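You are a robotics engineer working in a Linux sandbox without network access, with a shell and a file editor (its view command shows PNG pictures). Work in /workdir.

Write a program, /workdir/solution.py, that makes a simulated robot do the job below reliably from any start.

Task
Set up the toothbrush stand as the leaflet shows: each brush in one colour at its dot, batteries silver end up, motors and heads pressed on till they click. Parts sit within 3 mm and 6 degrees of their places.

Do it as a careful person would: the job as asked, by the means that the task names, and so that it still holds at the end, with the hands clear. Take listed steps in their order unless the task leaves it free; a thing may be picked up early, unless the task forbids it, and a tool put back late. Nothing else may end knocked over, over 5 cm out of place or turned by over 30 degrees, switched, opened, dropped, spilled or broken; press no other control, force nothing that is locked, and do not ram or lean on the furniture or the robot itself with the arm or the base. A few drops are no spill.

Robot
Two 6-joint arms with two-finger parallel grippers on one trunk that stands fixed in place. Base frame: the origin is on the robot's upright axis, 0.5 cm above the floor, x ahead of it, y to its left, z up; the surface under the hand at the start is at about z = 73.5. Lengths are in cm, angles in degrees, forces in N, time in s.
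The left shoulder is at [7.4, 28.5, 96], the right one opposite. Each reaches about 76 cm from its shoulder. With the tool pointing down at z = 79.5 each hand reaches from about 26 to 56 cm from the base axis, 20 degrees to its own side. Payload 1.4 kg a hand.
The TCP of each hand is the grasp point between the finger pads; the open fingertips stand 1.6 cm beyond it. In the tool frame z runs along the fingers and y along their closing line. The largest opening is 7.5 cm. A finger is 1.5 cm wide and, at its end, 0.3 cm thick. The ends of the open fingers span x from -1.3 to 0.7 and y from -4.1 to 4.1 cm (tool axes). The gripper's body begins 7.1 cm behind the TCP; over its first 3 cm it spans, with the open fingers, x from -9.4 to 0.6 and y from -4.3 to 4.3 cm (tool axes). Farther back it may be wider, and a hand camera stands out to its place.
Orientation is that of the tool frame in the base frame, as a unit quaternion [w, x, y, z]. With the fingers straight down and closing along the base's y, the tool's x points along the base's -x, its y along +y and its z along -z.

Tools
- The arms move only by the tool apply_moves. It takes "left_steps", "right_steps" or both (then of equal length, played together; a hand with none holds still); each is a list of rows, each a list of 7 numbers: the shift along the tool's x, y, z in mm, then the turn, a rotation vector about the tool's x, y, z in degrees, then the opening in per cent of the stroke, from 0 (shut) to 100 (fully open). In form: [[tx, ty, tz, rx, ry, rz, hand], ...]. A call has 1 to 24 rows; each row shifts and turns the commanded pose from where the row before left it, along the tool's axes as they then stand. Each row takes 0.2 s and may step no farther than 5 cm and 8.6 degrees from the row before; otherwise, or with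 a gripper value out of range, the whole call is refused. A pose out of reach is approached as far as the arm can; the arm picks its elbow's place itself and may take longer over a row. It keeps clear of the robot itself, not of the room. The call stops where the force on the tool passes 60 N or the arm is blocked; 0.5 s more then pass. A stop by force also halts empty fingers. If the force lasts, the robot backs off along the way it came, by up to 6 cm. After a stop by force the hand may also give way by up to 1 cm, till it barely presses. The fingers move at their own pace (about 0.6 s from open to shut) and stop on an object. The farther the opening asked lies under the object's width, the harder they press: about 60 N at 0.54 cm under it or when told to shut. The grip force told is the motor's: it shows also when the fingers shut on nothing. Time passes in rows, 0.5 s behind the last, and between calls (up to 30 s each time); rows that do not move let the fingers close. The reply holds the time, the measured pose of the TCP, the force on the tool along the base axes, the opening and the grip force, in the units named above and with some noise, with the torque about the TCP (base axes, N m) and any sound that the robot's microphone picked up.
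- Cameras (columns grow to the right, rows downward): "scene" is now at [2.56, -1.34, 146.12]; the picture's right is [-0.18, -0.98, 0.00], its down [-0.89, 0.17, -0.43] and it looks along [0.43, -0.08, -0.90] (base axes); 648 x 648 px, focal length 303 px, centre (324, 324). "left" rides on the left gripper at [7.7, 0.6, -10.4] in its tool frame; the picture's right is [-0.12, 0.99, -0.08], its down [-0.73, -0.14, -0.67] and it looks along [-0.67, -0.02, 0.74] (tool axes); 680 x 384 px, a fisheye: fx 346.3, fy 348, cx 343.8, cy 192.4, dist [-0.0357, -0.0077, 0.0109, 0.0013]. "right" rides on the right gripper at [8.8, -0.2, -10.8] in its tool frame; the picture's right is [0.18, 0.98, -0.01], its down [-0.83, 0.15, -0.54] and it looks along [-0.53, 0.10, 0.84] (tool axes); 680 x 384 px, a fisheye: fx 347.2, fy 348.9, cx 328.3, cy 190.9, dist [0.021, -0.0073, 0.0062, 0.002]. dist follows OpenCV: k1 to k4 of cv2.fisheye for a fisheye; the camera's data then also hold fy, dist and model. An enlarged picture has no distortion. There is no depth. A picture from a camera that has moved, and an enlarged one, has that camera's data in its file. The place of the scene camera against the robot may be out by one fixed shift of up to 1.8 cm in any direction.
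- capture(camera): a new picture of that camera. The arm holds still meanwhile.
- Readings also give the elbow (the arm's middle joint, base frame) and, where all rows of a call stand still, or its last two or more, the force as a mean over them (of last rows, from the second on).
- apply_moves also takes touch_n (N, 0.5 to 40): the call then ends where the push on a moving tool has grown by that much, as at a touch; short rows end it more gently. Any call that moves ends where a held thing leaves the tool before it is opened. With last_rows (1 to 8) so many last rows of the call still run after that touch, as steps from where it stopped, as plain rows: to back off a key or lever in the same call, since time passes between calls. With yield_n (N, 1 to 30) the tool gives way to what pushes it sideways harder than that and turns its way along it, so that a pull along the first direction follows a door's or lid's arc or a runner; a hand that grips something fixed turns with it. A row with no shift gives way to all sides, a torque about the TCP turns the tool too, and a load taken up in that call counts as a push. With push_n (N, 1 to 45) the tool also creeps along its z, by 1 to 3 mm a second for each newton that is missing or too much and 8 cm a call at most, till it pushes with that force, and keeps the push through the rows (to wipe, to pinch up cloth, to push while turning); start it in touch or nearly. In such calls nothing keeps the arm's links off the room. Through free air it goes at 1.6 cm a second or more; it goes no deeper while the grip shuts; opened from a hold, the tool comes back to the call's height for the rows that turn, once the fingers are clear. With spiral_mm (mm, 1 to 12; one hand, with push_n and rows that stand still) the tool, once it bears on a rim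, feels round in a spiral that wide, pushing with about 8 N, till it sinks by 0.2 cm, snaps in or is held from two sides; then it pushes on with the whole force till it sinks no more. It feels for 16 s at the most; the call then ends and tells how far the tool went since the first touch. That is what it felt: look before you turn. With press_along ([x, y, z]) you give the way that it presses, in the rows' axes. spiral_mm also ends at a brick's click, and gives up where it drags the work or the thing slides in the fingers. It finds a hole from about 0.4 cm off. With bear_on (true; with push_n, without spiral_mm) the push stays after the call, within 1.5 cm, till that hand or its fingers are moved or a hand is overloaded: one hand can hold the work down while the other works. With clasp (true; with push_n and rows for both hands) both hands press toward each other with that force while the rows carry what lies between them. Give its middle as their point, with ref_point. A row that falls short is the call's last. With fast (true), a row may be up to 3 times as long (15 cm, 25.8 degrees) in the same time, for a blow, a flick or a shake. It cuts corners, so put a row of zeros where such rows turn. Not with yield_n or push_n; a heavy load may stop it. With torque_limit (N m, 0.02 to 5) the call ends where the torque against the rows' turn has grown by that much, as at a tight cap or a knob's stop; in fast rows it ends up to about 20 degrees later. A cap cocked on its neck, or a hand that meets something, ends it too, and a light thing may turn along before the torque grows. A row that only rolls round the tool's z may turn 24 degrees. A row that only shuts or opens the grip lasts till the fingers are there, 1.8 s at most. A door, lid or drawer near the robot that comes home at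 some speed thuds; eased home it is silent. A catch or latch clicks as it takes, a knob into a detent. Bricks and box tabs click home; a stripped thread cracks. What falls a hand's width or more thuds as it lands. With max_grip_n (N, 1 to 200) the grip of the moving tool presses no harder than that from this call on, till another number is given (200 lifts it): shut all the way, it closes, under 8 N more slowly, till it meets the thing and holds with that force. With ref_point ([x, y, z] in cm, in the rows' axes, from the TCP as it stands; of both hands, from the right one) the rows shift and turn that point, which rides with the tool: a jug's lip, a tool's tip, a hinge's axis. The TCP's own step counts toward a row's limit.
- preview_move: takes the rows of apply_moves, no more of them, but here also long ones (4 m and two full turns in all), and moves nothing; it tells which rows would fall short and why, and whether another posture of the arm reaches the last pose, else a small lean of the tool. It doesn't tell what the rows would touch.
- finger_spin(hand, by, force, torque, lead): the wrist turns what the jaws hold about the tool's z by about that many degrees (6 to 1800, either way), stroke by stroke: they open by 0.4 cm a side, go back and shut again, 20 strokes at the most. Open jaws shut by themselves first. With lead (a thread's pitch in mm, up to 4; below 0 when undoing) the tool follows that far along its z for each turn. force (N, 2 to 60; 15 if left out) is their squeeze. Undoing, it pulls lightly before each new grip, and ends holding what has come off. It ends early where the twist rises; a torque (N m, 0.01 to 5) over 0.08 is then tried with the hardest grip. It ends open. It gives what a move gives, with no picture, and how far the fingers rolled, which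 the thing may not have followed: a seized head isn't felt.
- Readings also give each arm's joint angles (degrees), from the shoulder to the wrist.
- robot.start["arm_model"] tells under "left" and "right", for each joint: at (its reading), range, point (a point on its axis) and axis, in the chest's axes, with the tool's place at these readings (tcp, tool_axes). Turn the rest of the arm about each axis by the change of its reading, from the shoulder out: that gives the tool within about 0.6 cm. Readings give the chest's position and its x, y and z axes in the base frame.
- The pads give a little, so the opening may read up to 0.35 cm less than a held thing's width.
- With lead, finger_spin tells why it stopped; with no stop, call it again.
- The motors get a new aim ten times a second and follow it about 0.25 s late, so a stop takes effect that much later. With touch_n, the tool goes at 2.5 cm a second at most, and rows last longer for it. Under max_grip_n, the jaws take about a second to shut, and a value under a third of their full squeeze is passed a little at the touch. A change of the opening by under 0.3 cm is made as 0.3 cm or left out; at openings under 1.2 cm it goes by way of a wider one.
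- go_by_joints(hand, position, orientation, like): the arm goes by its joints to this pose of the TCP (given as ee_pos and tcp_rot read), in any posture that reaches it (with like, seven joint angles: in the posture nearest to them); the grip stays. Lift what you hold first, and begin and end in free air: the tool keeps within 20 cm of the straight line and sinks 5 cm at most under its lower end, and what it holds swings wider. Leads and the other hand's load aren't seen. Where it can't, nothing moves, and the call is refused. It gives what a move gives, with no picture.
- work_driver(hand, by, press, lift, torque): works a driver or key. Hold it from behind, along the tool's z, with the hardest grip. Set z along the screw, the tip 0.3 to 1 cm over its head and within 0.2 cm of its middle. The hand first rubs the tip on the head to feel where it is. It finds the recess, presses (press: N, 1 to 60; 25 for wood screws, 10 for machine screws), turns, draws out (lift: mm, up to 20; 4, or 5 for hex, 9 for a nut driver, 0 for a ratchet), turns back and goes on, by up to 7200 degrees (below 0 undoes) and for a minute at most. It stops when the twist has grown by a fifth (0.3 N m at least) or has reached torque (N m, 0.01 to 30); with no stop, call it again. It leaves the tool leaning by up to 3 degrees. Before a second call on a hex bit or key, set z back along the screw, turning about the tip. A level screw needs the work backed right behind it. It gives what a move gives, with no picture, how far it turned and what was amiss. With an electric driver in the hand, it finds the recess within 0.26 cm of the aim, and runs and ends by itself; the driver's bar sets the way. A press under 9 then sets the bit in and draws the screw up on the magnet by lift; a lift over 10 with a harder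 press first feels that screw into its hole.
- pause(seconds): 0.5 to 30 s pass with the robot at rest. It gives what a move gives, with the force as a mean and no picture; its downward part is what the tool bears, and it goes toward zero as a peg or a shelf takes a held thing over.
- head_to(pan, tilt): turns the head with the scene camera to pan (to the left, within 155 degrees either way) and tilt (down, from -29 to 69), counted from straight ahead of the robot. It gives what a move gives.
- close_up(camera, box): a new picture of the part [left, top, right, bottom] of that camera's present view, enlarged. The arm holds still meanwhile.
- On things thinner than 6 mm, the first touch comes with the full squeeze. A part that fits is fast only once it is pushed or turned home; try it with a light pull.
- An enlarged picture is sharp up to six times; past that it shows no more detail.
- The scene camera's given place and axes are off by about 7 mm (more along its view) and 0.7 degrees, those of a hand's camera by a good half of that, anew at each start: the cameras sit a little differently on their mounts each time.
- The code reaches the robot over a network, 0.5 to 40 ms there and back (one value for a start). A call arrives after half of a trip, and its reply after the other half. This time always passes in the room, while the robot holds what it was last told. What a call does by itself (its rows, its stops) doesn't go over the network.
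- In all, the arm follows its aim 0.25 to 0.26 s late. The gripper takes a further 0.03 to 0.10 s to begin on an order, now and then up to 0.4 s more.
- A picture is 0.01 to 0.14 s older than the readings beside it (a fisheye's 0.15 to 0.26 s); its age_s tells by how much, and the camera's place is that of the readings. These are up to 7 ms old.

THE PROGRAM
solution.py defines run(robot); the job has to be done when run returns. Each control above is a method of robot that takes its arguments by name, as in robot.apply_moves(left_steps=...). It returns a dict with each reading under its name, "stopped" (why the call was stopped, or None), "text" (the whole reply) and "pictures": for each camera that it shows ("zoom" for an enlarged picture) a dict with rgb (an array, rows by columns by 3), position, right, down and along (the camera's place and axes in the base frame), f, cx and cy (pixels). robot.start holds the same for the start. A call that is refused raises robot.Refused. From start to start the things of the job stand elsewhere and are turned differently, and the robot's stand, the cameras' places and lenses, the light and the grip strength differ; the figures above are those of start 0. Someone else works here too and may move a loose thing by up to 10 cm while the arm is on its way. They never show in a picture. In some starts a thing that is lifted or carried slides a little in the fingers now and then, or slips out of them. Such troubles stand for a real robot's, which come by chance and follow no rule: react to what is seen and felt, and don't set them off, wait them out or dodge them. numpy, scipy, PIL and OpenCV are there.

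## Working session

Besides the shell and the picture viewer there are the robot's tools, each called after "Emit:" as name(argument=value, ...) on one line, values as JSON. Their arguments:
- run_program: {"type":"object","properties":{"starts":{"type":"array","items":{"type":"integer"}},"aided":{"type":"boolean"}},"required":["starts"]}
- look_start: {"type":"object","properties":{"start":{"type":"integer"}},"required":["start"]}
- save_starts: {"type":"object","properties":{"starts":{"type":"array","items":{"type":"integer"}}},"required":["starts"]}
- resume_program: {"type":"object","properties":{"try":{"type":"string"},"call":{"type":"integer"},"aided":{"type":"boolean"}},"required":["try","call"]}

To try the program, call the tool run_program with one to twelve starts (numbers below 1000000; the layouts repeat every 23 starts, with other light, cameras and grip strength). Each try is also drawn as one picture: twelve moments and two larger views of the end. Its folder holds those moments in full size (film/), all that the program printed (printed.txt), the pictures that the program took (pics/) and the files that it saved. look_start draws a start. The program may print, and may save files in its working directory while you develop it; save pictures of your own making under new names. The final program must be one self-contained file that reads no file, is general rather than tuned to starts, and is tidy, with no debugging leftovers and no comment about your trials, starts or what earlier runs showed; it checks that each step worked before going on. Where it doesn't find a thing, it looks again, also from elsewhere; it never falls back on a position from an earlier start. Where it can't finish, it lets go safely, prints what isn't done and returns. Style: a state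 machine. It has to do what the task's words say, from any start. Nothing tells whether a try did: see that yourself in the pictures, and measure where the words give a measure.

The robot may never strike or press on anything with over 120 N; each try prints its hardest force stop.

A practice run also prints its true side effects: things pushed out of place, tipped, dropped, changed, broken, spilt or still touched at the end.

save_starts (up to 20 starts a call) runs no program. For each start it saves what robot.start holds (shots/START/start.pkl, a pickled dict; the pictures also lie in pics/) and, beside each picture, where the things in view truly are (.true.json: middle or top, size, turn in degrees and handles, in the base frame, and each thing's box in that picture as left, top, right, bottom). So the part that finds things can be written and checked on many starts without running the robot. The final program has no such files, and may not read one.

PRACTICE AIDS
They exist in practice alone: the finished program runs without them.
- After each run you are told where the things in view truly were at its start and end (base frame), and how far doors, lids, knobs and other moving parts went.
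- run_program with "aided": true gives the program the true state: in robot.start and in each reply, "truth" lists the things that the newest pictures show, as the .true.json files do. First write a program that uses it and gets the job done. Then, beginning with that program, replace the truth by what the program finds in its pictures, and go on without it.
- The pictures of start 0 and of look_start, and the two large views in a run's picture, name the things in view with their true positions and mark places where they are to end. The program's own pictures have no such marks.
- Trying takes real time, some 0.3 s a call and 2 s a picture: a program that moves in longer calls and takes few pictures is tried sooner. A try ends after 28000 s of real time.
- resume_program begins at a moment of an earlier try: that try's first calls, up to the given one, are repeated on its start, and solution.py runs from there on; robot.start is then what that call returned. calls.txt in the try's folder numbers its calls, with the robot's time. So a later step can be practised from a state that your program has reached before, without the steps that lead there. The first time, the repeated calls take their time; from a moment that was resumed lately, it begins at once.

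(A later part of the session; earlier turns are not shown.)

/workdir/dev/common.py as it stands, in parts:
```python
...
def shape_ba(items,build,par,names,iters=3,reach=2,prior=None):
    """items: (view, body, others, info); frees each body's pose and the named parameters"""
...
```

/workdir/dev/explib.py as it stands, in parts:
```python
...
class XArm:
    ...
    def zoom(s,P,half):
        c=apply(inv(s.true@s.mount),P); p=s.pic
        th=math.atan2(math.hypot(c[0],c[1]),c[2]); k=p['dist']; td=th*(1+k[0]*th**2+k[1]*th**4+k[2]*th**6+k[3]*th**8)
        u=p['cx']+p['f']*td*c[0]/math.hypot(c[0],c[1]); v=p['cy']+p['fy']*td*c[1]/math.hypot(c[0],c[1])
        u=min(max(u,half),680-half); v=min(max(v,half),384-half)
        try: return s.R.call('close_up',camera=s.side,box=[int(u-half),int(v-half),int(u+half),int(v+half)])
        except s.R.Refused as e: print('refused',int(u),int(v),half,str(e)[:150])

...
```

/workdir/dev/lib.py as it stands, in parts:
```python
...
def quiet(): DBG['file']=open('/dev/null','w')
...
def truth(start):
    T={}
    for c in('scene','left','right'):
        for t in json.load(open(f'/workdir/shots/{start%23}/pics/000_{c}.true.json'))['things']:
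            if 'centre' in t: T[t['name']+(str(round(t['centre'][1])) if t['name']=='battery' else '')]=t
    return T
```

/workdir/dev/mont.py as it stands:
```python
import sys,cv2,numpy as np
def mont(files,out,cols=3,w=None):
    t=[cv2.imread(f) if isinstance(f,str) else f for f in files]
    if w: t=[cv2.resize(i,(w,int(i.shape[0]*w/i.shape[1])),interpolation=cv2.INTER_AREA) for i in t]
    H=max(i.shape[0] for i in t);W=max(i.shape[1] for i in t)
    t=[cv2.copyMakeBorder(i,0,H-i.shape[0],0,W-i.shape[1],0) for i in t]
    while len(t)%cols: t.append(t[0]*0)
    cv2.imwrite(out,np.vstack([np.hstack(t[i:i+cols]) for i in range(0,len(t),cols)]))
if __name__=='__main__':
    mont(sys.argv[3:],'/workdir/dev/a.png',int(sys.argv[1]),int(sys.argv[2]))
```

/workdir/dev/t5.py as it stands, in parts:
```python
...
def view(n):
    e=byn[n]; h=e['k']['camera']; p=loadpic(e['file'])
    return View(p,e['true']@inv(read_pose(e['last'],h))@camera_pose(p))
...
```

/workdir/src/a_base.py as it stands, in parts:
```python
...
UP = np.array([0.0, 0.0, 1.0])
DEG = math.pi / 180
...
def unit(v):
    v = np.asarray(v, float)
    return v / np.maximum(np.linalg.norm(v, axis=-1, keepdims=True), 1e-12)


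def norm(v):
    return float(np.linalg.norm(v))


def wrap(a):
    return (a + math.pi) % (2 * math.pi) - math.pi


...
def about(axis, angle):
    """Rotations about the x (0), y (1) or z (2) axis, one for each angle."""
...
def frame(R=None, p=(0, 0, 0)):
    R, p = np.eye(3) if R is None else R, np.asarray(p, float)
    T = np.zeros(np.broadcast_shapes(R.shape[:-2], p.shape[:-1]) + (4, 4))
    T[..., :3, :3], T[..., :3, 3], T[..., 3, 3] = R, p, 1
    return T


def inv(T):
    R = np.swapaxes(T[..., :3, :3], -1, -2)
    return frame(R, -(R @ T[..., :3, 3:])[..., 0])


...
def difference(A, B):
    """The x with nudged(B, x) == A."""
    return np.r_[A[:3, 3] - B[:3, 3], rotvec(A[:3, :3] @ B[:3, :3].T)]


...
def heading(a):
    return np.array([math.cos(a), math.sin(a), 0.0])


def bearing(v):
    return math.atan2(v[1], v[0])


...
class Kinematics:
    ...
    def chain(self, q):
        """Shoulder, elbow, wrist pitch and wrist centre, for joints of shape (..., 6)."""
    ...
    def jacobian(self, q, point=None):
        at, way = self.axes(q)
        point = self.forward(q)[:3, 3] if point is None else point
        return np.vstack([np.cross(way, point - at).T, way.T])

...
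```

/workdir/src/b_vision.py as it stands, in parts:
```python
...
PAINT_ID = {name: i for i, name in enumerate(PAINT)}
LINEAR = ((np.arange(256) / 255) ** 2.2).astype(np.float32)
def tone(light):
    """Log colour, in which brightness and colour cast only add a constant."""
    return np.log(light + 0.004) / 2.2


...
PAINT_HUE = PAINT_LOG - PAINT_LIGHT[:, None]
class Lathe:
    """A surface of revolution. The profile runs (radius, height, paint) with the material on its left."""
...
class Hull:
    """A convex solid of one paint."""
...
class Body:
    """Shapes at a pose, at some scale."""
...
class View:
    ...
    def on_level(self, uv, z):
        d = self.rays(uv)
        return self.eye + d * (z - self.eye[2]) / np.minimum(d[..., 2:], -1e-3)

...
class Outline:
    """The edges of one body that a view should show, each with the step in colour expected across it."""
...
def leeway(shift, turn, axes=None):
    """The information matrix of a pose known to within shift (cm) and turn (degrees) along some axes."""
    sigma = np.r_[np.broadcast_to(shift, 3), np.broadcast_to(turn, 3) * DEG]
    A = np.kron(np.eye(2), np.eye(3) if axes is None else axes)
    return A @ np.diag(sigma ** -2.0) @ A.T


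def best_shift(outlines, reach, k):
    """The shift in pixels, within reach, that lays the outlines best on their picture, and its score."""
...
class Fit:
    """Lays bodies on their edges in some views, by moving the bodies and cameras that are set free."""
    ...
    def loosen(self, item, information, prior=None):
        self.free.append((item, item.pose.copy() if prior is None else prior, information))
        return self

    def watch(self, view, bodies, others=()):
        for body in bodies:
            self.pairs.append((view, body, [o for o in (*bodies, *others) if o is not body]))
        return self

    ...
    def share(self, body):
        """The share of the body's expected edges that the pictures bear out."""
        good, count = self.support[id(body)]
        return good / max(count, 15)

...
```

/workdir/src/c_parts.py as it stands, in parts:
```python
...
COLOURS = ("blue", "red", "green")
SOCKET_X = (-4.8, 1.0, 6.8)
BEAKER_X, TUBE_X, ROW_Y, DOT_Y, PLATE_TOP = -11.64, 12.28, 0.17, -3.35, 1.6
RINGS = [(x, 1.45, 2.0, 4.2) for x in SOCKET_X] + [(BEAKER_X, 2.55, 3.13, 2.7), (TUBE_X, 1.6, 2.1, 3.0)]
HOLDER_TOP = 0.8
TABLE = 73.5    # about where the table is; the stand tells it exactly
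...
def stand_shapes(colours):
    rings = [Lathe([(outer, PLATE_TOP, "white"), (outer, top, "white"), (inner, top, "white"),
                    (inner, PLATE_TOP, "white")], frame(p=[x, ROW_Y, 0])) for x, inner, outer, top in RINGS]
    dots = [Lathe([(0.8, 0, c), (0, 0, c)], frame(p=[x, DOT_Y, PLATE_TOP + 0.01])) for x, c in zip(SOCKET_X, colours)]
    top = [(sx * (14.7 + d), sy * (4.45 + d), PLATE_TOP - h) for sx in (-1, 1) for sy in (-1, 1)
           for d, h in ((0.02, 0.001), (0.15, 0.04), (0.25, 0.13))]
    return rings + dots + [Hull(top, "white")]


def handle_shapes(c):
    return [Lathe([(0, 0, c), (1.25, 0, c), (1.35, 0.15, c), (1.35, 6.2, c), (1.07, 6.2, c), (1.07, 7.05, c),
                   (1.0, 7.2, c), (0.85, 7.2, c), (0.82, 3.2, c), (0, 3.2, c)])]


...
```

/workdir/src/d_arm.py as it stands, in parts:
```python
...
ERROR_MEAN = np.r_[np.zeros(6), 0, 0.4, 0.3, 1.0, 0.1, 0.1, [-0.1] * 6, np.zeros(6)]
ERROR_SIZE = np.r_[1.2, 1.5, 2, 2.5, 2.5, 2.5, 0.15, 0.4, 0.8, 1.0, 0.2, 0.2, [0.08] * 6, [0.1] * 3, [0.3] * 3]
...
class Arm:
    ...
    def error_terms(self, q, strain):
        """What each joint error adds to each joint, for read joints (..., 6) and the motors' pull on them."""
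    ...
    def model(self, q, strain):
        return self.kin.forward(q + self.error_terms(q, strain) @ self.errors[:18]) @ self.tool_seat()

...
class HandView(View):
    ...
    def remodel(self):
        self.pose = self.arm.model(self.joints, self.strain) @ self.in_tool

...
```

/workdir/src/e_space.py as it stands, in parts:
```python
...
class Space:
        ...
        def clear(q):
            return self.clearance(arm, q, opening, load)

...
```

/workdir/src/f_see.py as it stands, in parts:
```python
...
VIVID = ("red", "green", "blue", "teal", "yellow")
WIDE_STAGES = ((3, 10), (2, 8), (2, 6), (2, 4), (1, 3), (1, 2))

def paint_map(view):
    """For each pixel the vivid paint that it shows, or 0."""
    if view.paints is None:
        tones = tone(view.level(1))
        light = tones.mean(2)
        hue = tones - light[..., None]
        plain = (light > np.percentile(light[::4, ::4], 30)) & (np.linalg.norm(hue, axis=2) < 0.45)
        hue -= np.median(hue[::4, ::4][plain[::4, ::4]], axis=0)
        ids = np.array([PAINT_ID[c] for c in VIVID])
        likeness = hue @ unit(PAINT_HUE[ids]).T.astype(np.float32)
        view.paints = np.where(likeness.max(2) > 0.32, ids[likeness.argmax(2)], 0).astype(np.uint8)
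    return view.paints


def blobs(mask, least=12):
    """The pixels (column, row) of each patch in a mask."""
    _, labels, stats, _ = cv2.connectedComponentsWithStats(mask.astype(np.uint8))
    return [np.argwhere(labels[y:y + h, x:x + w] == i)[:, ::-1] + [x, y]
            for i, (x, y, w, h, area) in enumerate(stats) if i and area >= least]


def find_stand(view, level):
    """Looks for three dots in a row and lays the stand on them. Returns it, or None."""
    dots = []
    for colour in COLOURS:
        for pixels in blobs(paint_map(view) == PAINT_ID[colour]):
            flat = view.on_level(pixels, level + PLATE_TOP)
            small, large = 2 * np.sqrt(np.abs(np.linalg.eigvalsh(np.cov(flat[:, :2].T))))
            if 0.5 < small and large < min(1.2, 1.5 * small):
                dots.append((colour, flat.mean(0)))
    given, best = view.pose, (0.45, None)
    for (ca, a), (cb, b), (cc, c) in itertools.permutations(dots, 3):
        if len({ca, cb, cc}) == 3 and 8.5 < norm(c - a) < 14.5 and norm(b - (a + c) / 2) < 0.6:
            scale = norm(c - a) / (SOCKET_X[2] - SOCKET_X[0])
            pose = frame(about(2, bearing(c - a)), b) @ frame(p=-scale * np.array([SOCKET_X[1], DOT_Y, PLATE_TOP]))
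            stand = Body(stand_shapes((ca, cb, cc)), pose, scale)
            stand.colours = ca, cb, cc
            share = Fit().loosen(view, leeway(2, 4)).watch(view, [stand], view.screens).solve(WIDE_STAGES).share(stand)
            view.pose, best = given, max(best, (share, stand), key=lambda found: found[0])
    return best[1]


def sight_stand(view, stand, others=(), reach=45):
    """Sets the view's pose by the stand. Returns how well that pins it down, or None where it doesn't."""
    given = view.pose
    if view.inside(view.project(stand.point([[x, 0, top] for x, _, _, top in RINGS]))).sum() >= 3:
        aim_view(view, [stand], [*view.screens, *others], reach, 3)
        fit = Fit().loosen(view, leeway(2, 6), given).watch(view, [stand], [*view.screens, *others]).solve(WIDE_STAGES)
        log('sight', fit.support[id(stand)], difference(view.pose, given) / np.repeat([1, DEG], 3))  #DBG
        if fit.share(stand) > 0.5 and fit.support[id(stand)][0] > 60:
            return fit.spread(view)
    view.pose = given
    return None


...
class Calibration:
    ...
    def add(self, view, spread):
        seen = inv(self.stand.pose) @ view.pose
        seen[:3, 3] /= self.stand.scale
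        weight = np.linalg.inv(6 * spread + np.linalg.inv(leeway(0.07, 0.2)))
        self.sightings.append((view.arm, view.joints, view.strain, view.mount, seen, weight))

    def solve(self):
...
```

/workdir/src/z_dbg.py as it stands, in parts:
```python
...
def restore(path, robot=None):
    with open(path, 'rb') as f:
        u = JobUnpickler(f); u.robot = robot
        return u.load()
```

View /workdir/dev/a.png

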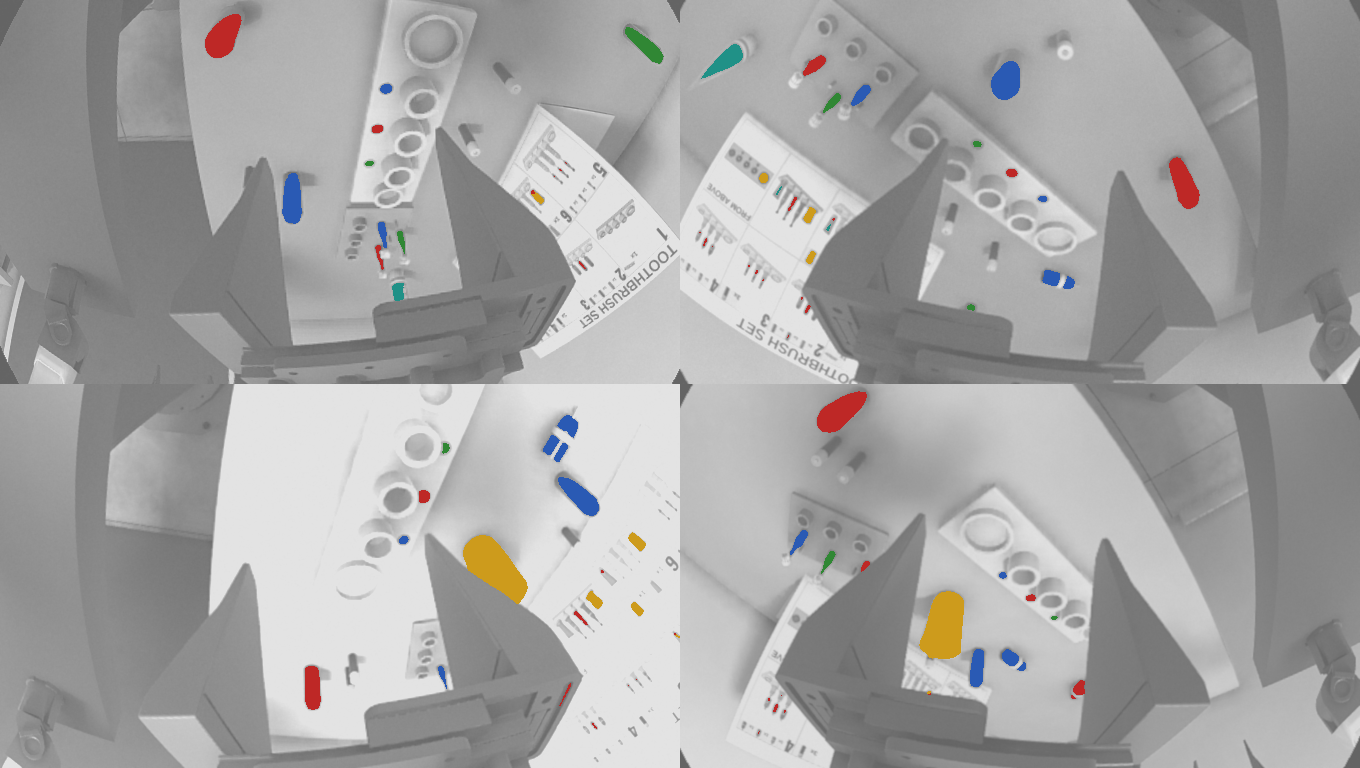

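```bash
cd /workdir && python3 - <<'E'
p='src/f_see.py'; s=open(p).read()
a=s.index('def paint_map'); b=s.index('def blobs')
s=s[:a]+'''def paint_map(view):
    """For each pixel the vivid paint that it shows, or 0."""
    if view.paints is None:
        tones = cv2.GaussianBlur(tone(LINEAR)[view.rgb], (0, 0), 0.9)
        light = tones.mean(2)
        hue = tones - light[..., None]
        plain = (light > np.percentile(light[::4, ::4], 30)) & (np.linalg.norm(hue, axis=2) < 0.4)
        hue -= np.median(np.vstack([hue[::4, ::4][plain[::4, ::4]], np.zeros(3)]), axis=0)
        ids = np.array([PAINT_ID[c] for c in VIVID])
        likeness = hue @ unit(PAINT_HUE[ids]).T.astype(np.float32)
        best = likeness.argmax(2)
        enough = 0.12 + 0.19 * np.linalg.norm(PAINT_HUE[ids], axis=1)
        view.paints = np.where(likeness.max(2) > enough[best], ids[best], 0).astype(np.uint8)
    return view.paints


'''+s[b:]
a=s.index('def find_stand'); b=s.index('def sight_stand')
s=s[:a]+'''def find_stand(view):
    """Tries the stand on each pair of coloured dots. Returns how many edges bear out the best try, and the stand."""
    dots, tries = [], []
    for colour in COLOURS:
        for pixels in blobs(paint_map(view) == PAINT_ID[colour]):
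            flat = view.on_level(pixels, TABLE + PLATE_TOP)
            small, large = 2 * np.sqrt(np.abs(np.linalg.eigvalsh(np.cov(flat[:, :2].T))))
            if 0.3 < small and large < min(1.25, 2.2 * small):
                dots.append((colour, flat.mean(0)))
    for ((ca, a), (cb, b)), (i, j) in itertools.product(itertools.permutations(dots, 2), ((0, 1), (1, 2), (0, 2))):
        scale = norm(b - a) / (SOCKET_X[j] - SOCKET_X[i])
        if ca != cb and 0.75 < scale < 1.25:
            colours = [next(c for c in COLOURS if c not in (ca, cb))] * 3
            colours[i], colours[j] = ca, cb
            pose = frame(about(2, bearing(b - a)), a) @ frame(p=-scale * np.array([SOCKET_X[i], DOT_Y, PLATE_TOP]))
            stand = Stand(colours, pose, scale)
            outline = Outline(view, stand, view.screens, 8, 2)
            tries.append((best_shift([outline], 2, 2)[1] * min(len(outline.P), 100), stand))
    given, best = view.pose, (0, None)
    for _, stand in sorted(tries, key=lambda t: -t[0])[:4]:
        fit = Fit().loosen(view, leeway(2, 4)).watch(view, [stand], view.screens).solve(WIDE_STAGES)
        merit = (fit.share(stand) - 0.5) * fit.support[id(stand)][0]
        view.pose, best = given, max(best, (merit, stand), key=lambda found: found[0])
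    return best


'''+s[b:]
open(p,'w').write(s)
p='src/c_parts.py'; s=open(p).read()
s=s.replace('''def handle_shapes(c):''','''class Stand(Body):
    """The stand: x runs from the beaker's ring to the tube's, and the dots lie toward -y."""

    def __init__(self, colours, pose, scale):
        super().__init__(stand_shapes(colours), pose, scale)
        self.colours = colours


def handle_shapes(c):''')
open(p,'w').write(s)
E
cat > dev/t14.py <<'E'
exec(open('/workdir/dev/lib.py').read())
quiet()
for s in (0,1,2,3,4,5,7,8,10,11,12,13):
    job=restore('/workdir/runs/011_start%d/job.pkl'%s); t=truth(s)['toothbrush stand']; t0=time.time()
    R=[(i,)+find_stand(v) for i,v in enumerate(job.views[:14])]
    print(s,'%.1fs'%(time.time()-t0),['%d: %.0f %.1f %.0f %s'%(i,m,norm(st.pose[:2,3]-t['centre'][:2]),wrap(bearing(st.pose[:3,0])-t['yaw']*DEG)/DEG,''.join(c[0] for c in st.colours)) for i,m,st in R if st])
E
python3 dev/t14.py
cat > dev/t15.py <<'E'
exec(open('/workdir/dev/lib.py').read())
from scipy.optimize import least_squares
quiet()
D=[]
for s in (0,2,4,5,7,8,10,11,12,13):
    job=restore('/workdir/runs/011_start%d/job.pkl'%s); t=truth(s)['toothbrush stand']
    job.views=[]; job.scene=None
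    S=frame(about(2,t['yaw']*DEG),[*t['centre'][:2],t['foot_top_z'][0]]); k=t['size'][0]/30
    for arm in job.arms:
        Js=[];ms=[];Ws=[]
        for a,q,strain,mount,seen,W in job.calibration.sightings:
            if a is not arm: continue
            tool=arm.model(q,strain); mod=tool@arm.mount_fix@mount; meas=S@frame(seen[:3,:3],seen[:3,3]*k)
            eye,R=mod[:3,3],tool[:3,:3]; J=np.zeros((6,34))
            J[:,:18]=arm.kin.jacobian(q,eye)@arm.error_terms(q,strain)
            J[:3,18:21],J[:3,21:24],J[3:,21:24]=R,np.cross(R.T,eye-tool[:3,3]).T*DEG,R*DEG
            sh,el,pi,wr=arm.kin.chain(q)
            J[:3,24]=unit(el-sh);J[:3,25]=unit(pi-el);J[:3,26]=unit(wr-pi);J[:3,27:30]=np.eye(3)
            J[:3,30]=-(meas[:3,3]-S[:3,3])/100
            J[:3,31:33]=np.cross(np.eye(3)[:2],eye-arm.kin.base).T*DEG; J[3:,31:33]=np.eye(3)[:,:2]*DEG
            J[:,33]=-np.r_[np.cross(UP,meas[:3,3]-S[:3,3]),UP]*DEG
            L=np.linalg.cholesky(W).T
            Js.append(L@J); ms.append(L@(difference(meas,mod)+J[:,:24]@arm.errors))
        D.append((s,arm.side,np.array(Js),np.array(ms)))
pickle.dump(D,open('/workdir/dev/D.pkl','wb'))
mean=np.r_[ERROR_MEAN,np.zeros(10)]; size=np.r_[ERROR_SIZE[:18],[.3]*6,.3,.3,.3,.3,.3,.3,1,.3,.3,.3]
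for it in range(200):
    X=[];C=[];chi=[]
    for s,side,J,m in D:
        w=np.ones(len(J))
        for _ in range(3):
            H=np.diag(size**-2.)+np.einsum('n,nij,nik->jk',w,J,J); x=np.linalg.solve(H,mean/size**2+np.einsum('n,nij,ni->j',w,J,m))
            c=((m-J@x)**2).sum(1); w=1/(1+c/20)*1.3
        X.append(x);C.append(np.diag(np.linalg.inv(H)));chi+=list(c)
    X=np.array(X); mean=X.mean(0); size=np.sqrt(X.var(0)+np.mean(C,0)); mean[33]=0; size[33]=.3
print('chi',np.percentile(chi,[25,50,75,90,99]))
for n,sl in dict(off=(0,6),sag=(6,12),play=(12,18),seat=(18,24),links=(24,27),base=(27,30),dist=(30,31),tilt=(31,34)).items(): print(n,mean[sl[0]:sl[1]],size[sl[0]:sl[1]])
E
python3 dev/t15.py
```

```text
0 1.5s ['0: 93 0.3 1 brg', '3: 52 0.3 1 brg', '6: 60 0.3 1 brg', '7: 151 0.3 1 brg', '10: 162 0.4 1 brg', '13: 120 0.5 0 brg']
1 1.7s ['0: 144 4.3 -0 brg', '1: 124 4.1 0 brg', '3: 111 2.8 1 brg', '7: 120 1.1 1 brg', '8: 118 1.1 1 brg', '10: 95 1.5 1 brg']
2 1.6s ['0: 166 1.8 1 brg', '1: 78 1.7 0 brg', '3: 129 2.1 1 brg', '7: 124 1.4 2 brg', '8: 113 1.4 3 brg', '10: 81 1.6 3 brg', '13: 49 1.7 2 brg']
3 1.7s ['7: 73 2.5 4 brg', '8: 116 3.2 6 brg', '10: 83 4.4 6 brg']
4 1.4s ['0: 166 0.1 1 brg', '3: 181 0.3 1 brg', '6: 124 0.3 0 brg', '7: 72 0.3 1 brg', '10: 112 0.4 1 brg', '13: 46 0.5 1 brg']
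5 1.4s ['0: 143 0.9 1 brg', '3: 136 0.7 1 brg', '6: 71 0.6 1 brg', '8: 79 1.5 0 brg', '10: 80 1.7 1 brg']
7 1.5s ['0: 186 0.6 -0 brg', '3: 164 0.7 0 brg', '6: 127 0.9 -0 brg', '7: 110 0.5 -0 brg', '10: 116 0.6 -0 brg', '13: 84 0.8 -0 brg']
8 1.7s ['0: 124 1.4 1 brg', '1: 143 1.4 0 brg', '3: 103 1.4 2 brg', '6: 64 1.4 1 brg', '7: 120 1.5 1 brg', '10: 134 1.5 1 brg', '13: 100 1.4 1 brg']
10 1.7s ['0: 173 0.7 0 brg', '3: 139 0.7 0 brg', '6: 95 0.8 0 brg', '7: 97 0.8 0 brg', '8: 123 0.8 -0 brg', '10: 93 0.9 0 brg', '13: 56 1.0 0 brg']
11 1.3s ['0: 49 0.3 3 brg', '1: 104 0.3 2 brg', '7: 166 0.4 1 brg', '10: 99 0.5 2 brg', '13: 106 0.6 1 brg']
12 1.1s ['3: 169 0.2 0 brg', '6: 189 0.4 -0 brg', '8: 101 0.3 0 brg', '10: 43 0.4 -0 brg']
13 1.7s ['0: 150 1.8 -0 brg', '1: 149 1.9 -1 brg', '3: 113 1.9 -1 brg', '6: 32 2.3 -0 brg', '7: 114 1.5 -0 brg', '8: 104 1.4 -0 brg', '10: 98 1.3 -1 brg']
chi [ 0.86  1.56  2.93  6.63 28.9 ]
off [ 0.04  0.23 -0.42  1.09 -0.64 -0.53] [0.37 0.14 0.07 1.87 1.23 2.32]
sag [0.04 0.1  0.36 0.43 0.04 0.07] [0.   0.02 0.04 0.06 0.01 0.01]
play [-0.19 -0.05 -0.01 -0.06 -0.08 -0.07] [0.01 0.01 0.   0.01 0.01 0.01]
seat [ 0.07 -0.03 -0.07  0.    0.08  0.05] [0.01 0.01 0.02 0.15 0.23 0.07]
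links [-0.04  0.01  0.1 ] [0.02 0.02 0.03]
base [ 0.34 -0.01 -0.19] [0.69 0.26 0.19]
dist [-1.3] [0.03]
tilt [ 0.1  -1.14  0.  ] [0.27 0.31 0.3 ]
```

```bash
cd /workdir && python3 - <<'E'
s=open('dev/t15.py').read()
s=s.replace("np.zeros((6,34))","np.zeros((6,39))").replace("for a,q,strain,mount,seen,W in job.calibration.sightings:","for a,q,strain,mount,seen,W in job.calibration.sightings:\n            zoom=norm(difference(mount,a.mount)[3:])>1e-3")
s=s.replace("            L=np.linalg","""            for j in (0,1): J[:,34+j]=-np.r_[np.cross(S[:3,j],meas[:3,3]-S[:3,3]),S[:3,j]]*DEG
            J[:3,36]=J[:3,30]*(1-zoom); J[:3,30]*=zoom
            J[:3,37]=heading(q[0]); J[:3,38]=heading(q[0]+90*DEG)
            L=np.linalg""").replace("np.zeros(10)]","np.zeros(15)]").replace("1,.3,.3,.3]","1,.3,.3,.3,.3,.3,1,.3,.3]").replace("tilt=(31,34)","tilt=(31,34),standtilt=(34,36),distfish=(36,37),radial=(37,39)").replace("range(200)","range(60)")
open('dev/t15.py','w').write(s)
E
python3 dev/t15.py; python3 - <<'E'
import json,glob,pickle
for s in (0,2,4,5):
    for c in('left','right'):
        d=json.load(open(f'/workdir/runs/011_start{s}/pics/000_{c}.json')); print({k:d[k] for k in d if k in('f','fy','cx','cy','dist')})
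    st=pickle.load(open(f'/workdir/shots/{s}/start.pkl','rb')); print(st['chest position'],st['chest axes'])
print(json.load(open(glob.glob('/workdir/runs/011_start0/pics/*zoom.json')[0])))
E
```

```text
chi [ 0.84  1.42  3.06  6.81 30.3 ]
off [ 0.    0.33 -0.36  1.03 -0.61 -0.57] [0.34 0.08 0.09 1.84 1.24 2.32]
sag [0.03 0.08 0.33 0.42 0.05 0.07] [0.   0.02 0.08 0.11 0.02 0.02]
play [-0.2  -0.05 -0.02 -0.06 -0.08 -0.07] [0.01 0.01 0.01 0.01 0.01 0.01]
seat [ 0.12 -0.03 -0.06  0.    0.08  0.03] [0.01 0.01 0.03 0.15 0.23 0.13]
links [0.07 0.17 0.06] [0.03 0.03 0.03]
base [ 0.38 -0.07  0.05] [0.67 0.38 0.04]
dist [-0.9] [0.05]
tilt [ 0.18 -0.73  0.  ] [0.2  0.08 0.3 ]
standtilt [-0.56  0.1 ] [0.09 0.14]
distfish [-0.79] [0.05]
radial [-0.07  0.06] [0.03 0.03]
{'f': 346.3, 'cx': 343.8, 'cy': 192.4, 'fy': 348.0, 'dist': [-0.0357, -0.0077, 0.0109, 0.0013]}
{'f': 347.2, 'cx': 328.3, 'cy': 190.9, 'fy': 348.9, 'dist': [0.021, -0.0073, 0.0062, 0.002]}
[-0.01, -0.02, 96.0] [[1.0, 0.0, 0.0], [0.0, 1.0, 0.0], [0.0, 0.0, 1.0]]
{'f': 367.0, 'cx': 332.4, 'cy': 188.2, 'fy': 368.8, 'dist': [-0.0397, -0.0176, 0.0107, 0.001]}
{'f': 330.9, 'cx': 339.9, 'cy': 196.4, 'fy': 332.5, 'dist': [0.0203, 0.0128, 0.0125, 0.0008]}
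[-0.02, 0.01, 95.99] [[1.0, 0.0001, 0.0], [-0.0001, 1.0, 0.0], [0.0, 0.0, 1.0]]
{'f': 357.5, 'cx': 331.1, 'cy': 189.0, 'fy': 359.3, 'dist': [-0.0355, -0.0054, 0.009, 0.0012]}
{'f': 341.7, 'cx': 344.5, 'cy': 189.7, 'fy': 343.4, 'dist': [-0.0019, -0.0161, 0.0131, 0.0011]}
[0.0, -0.01, 96.0] [[1.0, 0.0, 0.0], [0.0, 1.0, 0.0], [0.0, 0.0, 1.0]]
{'f': 350.5, 'cx': 339.6, 'cy': 197.8, 'fy': 352.3, 'dist': [-0.0251, 0.0049, 0.0081, 0.0018]}
{'f': 336.4, 'cx': 338.7, 'cy': 187.7, 'fy': 338.1, 'dist': [-0.0094, 0.0078, 0.0043, 0.0004]}
[-0.02, 0.01, 95.97] [[1.0, 0.0, 0.0], [0.0, 1.0, 0.0], [0.0, 0.0, 1.0]]
{'position': [6.64, -14.1, 101.77], 'right': [-0.1358, 0.9873, 0.0828], 'down': [0.462, -0.0108, 0.8869], 'along': [0.8764, 0.1587, -0.4546], 'f': 548.2, 'cx': 346.9, 'cy': 396.2, 'age_s': 0.187}
```

```bash
cd /workdir && cat dev/common.py dev/t5.py; ls runs/008_start6 runs/009_start6
```

```text
import pickle,json,glob,sys,time,os
for _f in ('a_base','b_vision'): exec(open(f'/workdir/src/{_f}.py').read())
np.set_printoptions(precision=2,suppress=True,linewidth=200)
sys.path.insert(0,'/workdir/dev')
from mont import mont
def loadpic(f):
    p=json.load(open(f[:-4]+'.json')); p['rgb']=cv2.imread(f)[:,:,::-1].copy(); return p
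def draw(view,bodies,others=(),z=1,col=(0,255,255),sp=5):
    im=cv2.resize(view.rgb[:,:,::-1],None,fx=z,fy=z,interpolation=cv2.INTER_CUBIC).copy()
    for b in bodies:
        o=Outline(view,b,[x for x in (*bodies,*others) if x is not b],sp)
        for u in view.project(o.P): cv2.circle(im,tuple(int(x) for x in np.round(((u+.5)*z-.5)*16)),12,col,-1,cv2.LINE_AA,4)
    return im
def rounded_box(lx,ly,h,r):
    d=unit(np.array([p for p in itertools.product((0,0.41,1),repeat=3) if max(p)==1]))
    return np.vstack([(np.array([lx/2-r,ly/2-r,h/2-r])+r*d)*s+[0,0,h/2] for s in itertools.product((-1,1),repeat=3)])
def shape_ba(items,build,par,names,iters=3,reach=2,prior=None):
    """items: (view, body, others, info); frees each body's pose and the named parameters"""
    for it in range(iters):
        base=build(par); pert=[build({**par,n:par[n]+1e-5}) for n in names]
        H=np.eye(len(names))*4.0; g=np.zeros(len(names)); keep=[]; res=[]
        for v,b,oth,info in items:
            b.shapes=base
            o=Outline(v,b,oth,4.0,1.3)
            if len(o.P)<10: continue
            step=4.0*v.pixel_size(b.point(b.shapes[0].middle))
            off,pw=o.match(1,reach); G=o.gradient(); P0=b.edges(v.eye,step)[0]
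            cols=[]
            for s in pert:
                P1=Body(s,b.pose,b.scale).edges(v.eye,step)[0]
                cols.append(((P1-P0)[o.index]*G).sum(1)/1e-5 if P1.shape==P0.shape and np.abs(P1-P0).max()<1e-3 else None)
            if any(c is None for c in cols): continue
            A=np.array(cols).T; J=np.c_[G,np.cross(o.P-b.pose[:3,3],G)]
            w=pw/(1+(off/(0.4*reach))**2)**1.5
            Hi=np.linalg.inv((J.T*w)@J+info); C=(A.T*w)@J
            H+=(A.T*w)@A-C@Hi@C.T; g+=(A.T*w)@off-C@Hi@((J.T*w)@off)
            keep.append((b,Hi,J,w,off,A)); res.append(off[pw>.3])
        d=np.linalg.solve(H,g)
        for n,x in zip(names,d): par[n]+=x
        for b,Hi,J,w,off,A in keep: b.pose=nudged(b.pose,Hi@((J.T*w)@(off-A@d)))
    sd=np.sqrt(np.diag(np.linalg.inv(H)))
    print(len(keep),'med res %.2f'%np.median(np.abs(np.concatenate(res))),' '.join('%s=%.3f(%.3f)'%(n,par[n],s) for n,s in zip(names,sd)))
    base=build(par)
    for v,b,_,_ in items: b.shapes=base
def picfiles(run):
    L=pickle.load(open(run+'/log.pkl','rb'))
    fs=sorted((f for f in glob.glob(run+'/pics/*.png') if not os.path.basename(f).startswith('000_')),key=lambda f:int(os.path.basename(f).split('_')[0]))
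    last=L[0]['r']; out=[]; aim={}
    for e in L[1:]:
        if 'left_ee_pos' in e['r']: last=e['r']
        if 'aim' in e: aim={**aim,e['side']:e['aim']}
        if e['r']['pictures']: out.append(dict(e,file=fs[len(out)],last=last,aims=aim))
    return L,out
exec(open('/workdir/dev/common.py').read())
L,pics=picfiles('/workdir/runs/008_start6')
byn={int(os.path.basename(e['file'])[:3]):e for e in pics}
def view(n):
    e=byn[n]; h=e['k']['camera']; p=loadpic(e['file'])
    return View(p,e['true']@inv(read_pose(e['last'],h))@camera_pose(p))
def handle(p,c='blue'):
    return [Lathe([(0,0,c),(p['r0'],0,c),(1.35,p['h0'],c),(p['r1'],p['hs'],c),(p['rn'],p['hs'],c),(p['rn'],7.2-p['ch'],c),(p['rt'],7.2,c),(p['ri'],7.2,c),(p['ri'],3.2,c),(0,3.2,c)])]
def motor(p,c='red'):
    return [Lathe([(0,2,c),(p['ri'],2,c),(p['ri'],0,c),(p['r0'],0,c),(p['r0'],p['b0'],'white'),(p['r0'],p['b1'],c),(p['r2'],4.3,c),(p['r3'],p['h3'],c),(p['rs'],p['h3'],'steel'),(p['rs'],7.08,'steel'),(p['rs']-.08,7.2,'steel'),(0,7.2,'steel')])]
def battery(p):
    return [Lathe([(0,0,'black'),(.71,0,'black'),(.71,p['h1'],'silver'),(.71,p['h2'],'silver'),(p['rn'],p['h2'],'steel'),(p['rn'],5.05,'steel'),(0,5.05,'steel')])]
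def beaker(p,c='yellow'):
    return [Lathe([(0,0,c),(p['r0'],0,c),(2.845,p['h1'],c),(p['r2'],8.6,c),(p['ri'],8.6,c),(p['r0']-.25,.4,c),(0,.4,c)])]
def head(p,c='red'):
    at=frame(rot([math.pi/2,0,0]),[0,0,p['hc']])
    return [Lathe([(0,0,c),(.72,0,c),(p['r1'],p['h1'],c),(p['r2'],p['h2'],c),(p['r3'],5.1,c)]),
            Lathe([(0,p['y0'],'white'),(p['rd'],p['y0'],'white'),(p['rd'],p['y1'],'white'),(p['rb'],p['y1'],'white'),(p['rb'],p['y2'],'white'),(0,p['y2'],'white')],at)]
Z=73.45;S=1.03
def up(x,y,yaw=0,z=Z): return frame(rot([0,0,yaw*DEG]),[x,y,z])
def lying(x,y,way): 
    R=rot([0,0,way*DEG])@rot([0,math.pi/2,0]); return frame(R,np.array([x,y,Z+1.39])-3.6*S*R[:,2])
def go(build,par,names,cases,k=6,reach=90):
    items=[]
    for n,T,*c in cases:
        v=view(n); b=Body(build(par),T.copy(),S)
        sc=aim_view(v,[b],[],reach,k)
        F=Fit().loosen(b,leeway(1,2)).watch(v,[b]).solve(((6,20),(4,14),(4,10),(2,8),(2,6),(2,4)))
        print(n,'%.2f %.2f'%(sc,F.share(b)),difference(b.pose,T)[:3],difference(b.pose,T)[3:]/DEG)
        items.append((v,b,[],leeway(.5,1.0)))
    for r in(8,6,4,3,2): shape_ba(items,build,par,names,3,r)
    return [draw(v,[b],o,sp=7) for v,b,o,_ in items]
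if __name__=='__main__':
    ims=go(handle,dict(r0=1.25,h0=0.2,r1=1.35,hs=6.2,rn=1.05,ch=.15,rt=.97,ri=.78),['r1','hs','rn','ri','rt','r0'],[(56,up(46.1,38.4)),(61,up(46.1,38.4)),(66,up(46.1,38.4))])
    ims+=go(motor,dict(ri=1.15,r0=1.35,b0=2.6,b1=3.3,r2=1.25,r3=.85,h3=5.6,rs=.22),['ri','r0','b0','b1','r2','r3','h3','rs'],[(n,lying(45,29.5,-150)) for n in(80,86,91,96)])
    ims+=go(beaker,dict(r0=2.45,h1=8.5,r2=2.8,ri=2.55),['r0','ri'],[(110,up(55.6,-.2)),(115,up(55.6,-.2))])[:1]
    mont(ims,'/workdir/dev/a.png',4,480)
runs/008_start6:
calls.txt
film
film.png
log.pkl
pics
printed.txt
solution.py

runs/009_start6:
calls.txt
film
film.png
log.pkl
pics
printed.txt
solution.py
```

```bash
cd /workdir && sed -n '/^def shape_ba/,/^def picfiles/p' dev/common.py | head -n -1 >> dev/lib.py && cat > dev/t16.py <<'E'
exec(open('/workdir/dev/lib.py').read())
quiet()
def build(p):
    R=[(p['x0'],p['si'],p['so'],p['st']),(p['x1'],p['si'],p['so'],p['st']),(p['x2'],p['si'],p['so'],p['st']),(p['xb'],p['bi'],p['bo'],p['bt']),(p['xt'],p['ti'],p['to'],p['tt'])]
    rings=[Lathe([(o,1.6,'white'),(o,t,'white'),(i,t,'white'),(i,1.6,'white')],frame(p=[x,p['ry'],0])) for x,i,o,t in R]
    dots=[Lathe([(p['dr'],0,c),(0,0,c)],frame(p=[p[x],p['dy'],1.6+p['dz']])) for x,c in zip(('x0','x1','x2'),COLOURS)]
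    top=[(sx*(14.7+d),sy*(p['w']+d),1.6-h) for sx in(-1,1) for sy in(-1,1) for d,h in((0.02,0.001),(0.15,0.04),(0.25,0.13))]
    H=Hull(stand_shapes(COLOURS)[-1].pts,'white'); H2=Hull(top,'white'); H.pts=H2.pts; H.cast=H2.cast
    return rings+dots+[H]
for group in((0,2,4,5,7),(8,10,11,12,13)):
    par=dict(x0=-4.8,x1=1.,x2=6.8,xb=-11.64,xt=12.28,si=1.45,so=2.,st=4.2,bi=2.55,bo=3.13,bt=2.7,ti=1.6,to=2.1,tt=3.,ry=.17,dr=.8,dy=-3.35,dz=.02,w=4.45)
    items=[]
    for s in group:
        job=restore('/workdir/runs/011_start%d/job.pkl'%s)
        for v in job.views[14:]:
            v.remodel()
            if sight_stand(v,job.stand,reach=20) is not None:
                items.append((v,Body(job.stand.shapes,job.stand.pose.copy(),job.stand.scale),v.screens,leeway(1,2)))
    for r in(3,2): shape_ba(items,build,par,list(par),2,r)
E
python3 dev/t16.py
```

```text
58 med res 0.35 x0=-4.824(0.009) x1=0.967(0.007) x2=6.760(0.005) xb=-11.635(0.011) xt=12.252(0.004) si=1.434(0.002) so=1.999(0.001) st=4.226(0.004) bi=2.539(0.002) bo=3.123(0.002) bt=2.751(0.005) ti=1.594(0.003) to=2.102(0.002) tt=3.012(0.004) ry=0.244(0.002) dr=0.790(0.002) dy=-3.306(0.004) dz=0.081(0.006) w=4.519(0.002)
58 med res 0.31 x0=-4.854(0.011) x1=0.942(0.008) x2=6.741(0.006) xb=-11.660(0.013) xt=12.243(0.004) si=1.432(0.002) so=2.003(0.001) st=4.237(0.004) bi=2.534(0.003) bo=3.123(0.002) bt=2.769(0.005) ti=1.593(0.003) to=2.105(0.002) tt=3.019(0.005) ry=0.257(0.002) dr=0.791(0.002) dy=-3.303(0.004) dz=0.095(0.006) w=4.532(0.003)
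60 med res 0.37 x0=-4.761(0.007) x1=1.019(0.005) x2=6.797(0.004) xb=-11.575(0.008) xt=12.268(0.003) si=1.428(0.001) so=1.997(0.001) st=4.230(0.003) bi=2.540(0.002) bo=3.120(0.002) bt=2.757(0.004) ti=1.584(0.003) to=2.094(0.002) tt=3.016(0.004) ry=0.227(0.002) dr=0.787(0.002) dy=-3.310(0.004) dz=0.090(0.005) w=4.514(0.002)
60 med res 0.32 x0=-4.756(0.007) x1=1.021(0.006) x2=6.797(0.005) xb=-11.567(0.009) xt=12.266(0.004) si=1.425(0.002) so=1.997(0.001) st=4.240(0.003) bi=2.532(0.002) bo=3.116(0.002) bt=2.777(0.004) ti=1.581(0.003) to=2.093(0.002) tt=3.022(0.004) ry=0.232(0.002) dr=0.787(0.002) dy=-3.308(0.004) dz=0.103(0.005) w=4.521(0.002)
```

```bash
cd /workdir && python3 - <<'E'
p='src/c_parts.py'; s=open(p).read()
s=s.replace("-11.64, 12.28, 0.17, -3.35, 1.6","-11.62, 12.3, 0.22, -3.32, 1.6").replace("(BEAKER_X, 2.55, 3.13, 2.7)","(BEAKER_X, 2.55, 3.13, 2.78)").replace("PLATE_TOP + 0.01","PLATE_TOP + 0.08").replace("(14.7 + d), sy * (4.45 + d)","(14.74 + d), sy * (4.52 + d)").replace("(x, 1.45, 2.0, 4.2)","(x, 1.44, 2.0, 4.22)")
open(p,'w').write(s)
s=open('dev/t15.py').read()
s=s.replace("    job.views=[]; job.scene=None\n","""    job.stand.shapes=stand_shapes(COLOURS); job.calibration.sightings.clear()
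    for v in job.views:
        v.remodel(); sp=sight_stand(v,job.stand,reach=20)
        if sp is not None: job.calibration.add(v,sp)
    job.calibration.solve(); print(s,job.stand.scale/t['size'][0]*30)
""")
open('dev/t15.py','w').write(s)
E
python3 dev/t15.py; cat > dev/t17.py <<'E'
exec(open('/workdir/dev/lib.py').read())
D=pickle.load(open('/workdir/dev/D.pkl','rb'))
keep=list(range(24))+[27,28,29,30,33]
mean=np.r_[ERROR_MEAN,np.zeros(5)]; size=np.r_[ERROR_SIZE[:18],[.3]*6,.7,.7,.7,1,.5]
for it in range(12):
    X=[];C=[];chi=[]
    for s,side,J,m in D:
        J=J.copy(); J[:,:,30]+=J[:,:,36]; J=J[:,:,keep]
        w=np.ones(len(J))
        for _ in range(3):
            H=np.diag(size**-2.)+np.einsum('n,nij,nik->jk',w,J,J); x=np.linalg.solve(H,mean/size**2+np.einsum('n,nij,ni->j',w,J,m))
            c=((m-J@x)**2).sum(1); w=1/(1+c/20)*2
        X.append(x);C.append(np.diag(np.linalg.inv(H)));chi+=list(c)
    X=np.array(X); mean[:24]=X.mean(0)[:24]; size[:24]=np.sqrt(X.var(0)+np.mean(C,0))[:24]
print('chi',np.percentile(chi,[25,50,75,90,99]))
print(mean[:24].reshape(-1,6));print(size[:24].reshape(-1,6));print(X.mean(0)[24:]);print(X[:,:6])
E
python3 dev/t17.py
```

```text
0 0.9840640770492415
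2 0.9845874386866227
4 0.9852754592042037
5 0.9834710813895206
7 0.9840478727234848
8 0.9814230470015541
10 0.9873316612964026
11 0.9846056367748419
12 0.98190805029095
13 0.984164638334449
chi [0.58 1.05 1.85 3.63 9.92]
off [-0.01  0.23 -0.2   0.89 -0.63 -0.53] [0.36 0.05 0.11 1.82 1.22 2.32]
sag [0.04 0.09 0.29 0.61 0.07 0.07] [0.   0.03 0.06 0.1  0.02 0.02]
play [-0.19 -0.06 -0.03 -0.06 -0.09 -0.06] [0.01 0.01 0.01 0.01 0.01 0.01]
seat [ 0.16 -0.03 -0.01  0.01  0.05  0.02] [0.01 0.01 0.02 0.16 0.24 0.13]
links [0.13 0.12 0.06] [0.02 0.03 0.03]
base [ 0.29 -0.05  0.1 ] [0.7  0.39 0.03]
dist [-0.85] [0.04]
tilt [ 0.16 -0.89  0.  ] [0.2  0.07 0.3 ]
standtilt [-0.24  0.09] [0.1  0.05]
distfish [-0.97] [0.05]
radial [0.03 0.02] [0.03 0.02]
chi [ 1.7   2.97  5.21  6.85 17.98]
[[ 0.03  0.01  0.69  0.93 -0.63 -0.52]
 [ 0.03 -0.13  1.04 -0.19 -0.11  0.08]
 [-0.19 -0.13 -0.11 -0.04 -0.01 -0.05]
 [ 0.16 -0.03 -0.18 -0.03 -0.09  0.01]]
[[0.29 0.24 0.41 1.79 1.05 2.3 ]
 [0.01 0.08 0.41 0.36 0.17 0.06]
 [0.02 0.09 0.03 0.03 0.03 0.03]
 [0.03 0.02 0.08 0.17 0.24 0.21]]
[ 0.38 -0.04 -0.   -1.14  0.09]
[[ 0.23 -0.05  0.63  1.49 -0.43 -1.07]
 [ 0.15 -0.34  0.65 -0.39  0.96  1.27]
 [-0.14  0.14  0.69  2.1  -0.32  3.8 ]
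 [-0.26  0.18  0.73 -0.82 -1.3  -1.76]
 [ 0.11 -0.12  0.61  1.8   0.43  3.47]
 [ 0.2   0.03  0.64 -3.15  0.39 -4.45]
 [ 0.23 -0.08  0.96  2.71 -1.55 -3.99]
 [-0.02  0.13  0.54 -0.99 -2.79 -0.05]
 [ 0.09  0.05  0.59  0.05 -0.06  1.43]
 [-0.04 -0.12  0.59  0.91  0.01  1.07]
 [ 0.24  0.42  0.8   5.    0.59  2.29]
 [-0.17 -0.05  0.87  0.76 -1.69  2.07]
 [-0.08 -0.06  0.59  1.41 -1.75 -1.46]
 [-0.11  0.08  0.85  0.44 -0.54 -1.64]
 [ 0.08 -0.14  0.86  2.27 -0.38 -2.48]
 [-0.01 -0.25  0.68  0.04  0.04 -1.81]
 [ 0.12  0.    0.74  1.62 -0.22 -2.92]
 [ 0.01  0.15  0.29 -1.25 -1.93 -1.76]
 [ 0.17  0.17  0.92  2.42  0.37 -1.86]
 [-0.13  0.14  0.51  2.08 -2.41 -0.53]]
```

```bash
cd /workdir && sed -e 's/keep=list(range(24))+\[27,28,29,30,33\]/keep=list(range(24))+[27,28,29,30,33,31,32]/; s/np.zeros(5)\]/np.zeros(7)]/; s/.7,.7,.7,1,.5\]/.7,.7,.7,1,.5,1,1]/; s/print(X\[:,:6\])/print(np.c_[[d[0] for d in D],X[:,:3],X[:,24:]])/' dev/t17.py > dev/t18.py; python3 dev/t18.py; python3 - <<'E'
import pickle,numpy as np
np.set_printoptions(precision=4,suppress=True,linewidth=200)
st=pickle.load(open(f'/workdir/shots/8/start.pkl','rb')); m=st['arm_model']['left']
print(np.array(m['axis'])[:2],np.array(m['point'])[:2])
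E
```

```text
chi [0.5  0.87 1.68 2.61 6.2 ]
[[ 0.04  0.28 -0.18  0.79 -0.63 -0.49]
 [ 0.03  0.08  0.27  0.56  0.09  0.07]
 [-0.18 -0.06 -0.01 -0.06 -0.09 -0.06]
 [ 0.12 -0.03 -0.03  0.01  0.03  0.  ]]
[[0.3  0.15 0.34 1.82 1.25 2.33]
 [0.01 0.06 0.11 0.23 0.05 0.04]
 [0.02 0.03 0.02 0.02 0.02 0.02]
 [0.03 0.02 0.06 0.16 0.23 0.21]]
[ 0.36 -0.05 -0.   -1.26  0.08  0.07 -1.02]
[[ 0.    0.24  0.28 -0.25  0.59  0.25 -0.2  -1.38 -0.29 -0.29 -0.89]
 [ 0.    0.19  0.17 -0.25 -0.15  0.08 -0.07 -1.32 -0.39 -0.06 -1.11]
 [ 2.   -0.16  0.33 -0.14  1.01 -0.35  0.12 -1.51  0.67  0.02 -0.61]
 [ 2.   -0.25  0.28 -0.21  0.08 -0.48  0.43 -1.13  0.65 -0.31 -0.66]
 [ 4.    0.18  0.31 -0.15  0.6   0.19 -0.46 -1.61 -0.27  0.27 -1.63]
 [ 4.    0.22  0.19 -0.28 -1.3   0.26  0.18 -1.42  0.08 -0.15 -0.92]
 [ 5.    0.23  0.36  0.02  1.02  0.05 -0.17 -1.14 -0.39  0.31 -1.6 ]
 [ 5.   -0.03  0.28 -0.25 -0.19 -0.73  0.09 -1.13  0.03 -0.2  -0.89]
 [ 7.    0.09  0.27 -0.2  -0.23  0.2   0.08 -1.32 -0.1   0.29 -1.1 ]
 [ 7.   -0.04  0.13 -0.3   0.2  -0.01  0.03 -1.28  0.14  0.04 -0.63]
 [ 8.    0.28  0.28 -0.23  1.93  0.22 -0.27 -1.64 -0.06  0.78 -0.78]
 [ 8.   -0.16  0.3   0.02  0.76 -0.6  -0.02 -1.36  0.19 -0.32 -1.35]
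 [10.   -0.11  0.34 -0.21  0.33  0.04 -0.14 -1.18  0.49  0.09 -1.24]
 [10.   -0.08  0.35 -0.1   0.1  -0.08 -0.05 -0.92  0.29 -0.08 -1.28]
 [11.    0.05  0.15  0.02  0.87  0.1   0.12 -1.56  0.29  0.6  -0.89]
 [11.   -0.01  0.33 -0.16 -0.23  0.09 -0.05 -1.11  0.25  0.2  -1.17]
 [12.    0.14  0.27 -0.09  0.55  0.37  0.11 -1.26 -0.16  0.4  -0.96]
 [12.   -0.    0.29 -0.49 -0.5  -0.5   0.04 -0.99  0.18 -0.03 -0.75]
 [13.    0.19  0.3  -0.05  0.99  0.47 -0.03 -0.93  0.01  0.17 -0.94]
 [13.   -0.11  0.32 -0.23  0.79 -0.58  0.23 -0.91 -0.04 -0.31 -0.95]]
[[ 0.      0.     -1.    ]
 [ 0.4784  0.8781  0.    ]] [[ 6.   30.   -4.09]
 [ 7.76 29.04  0.  ]]
```

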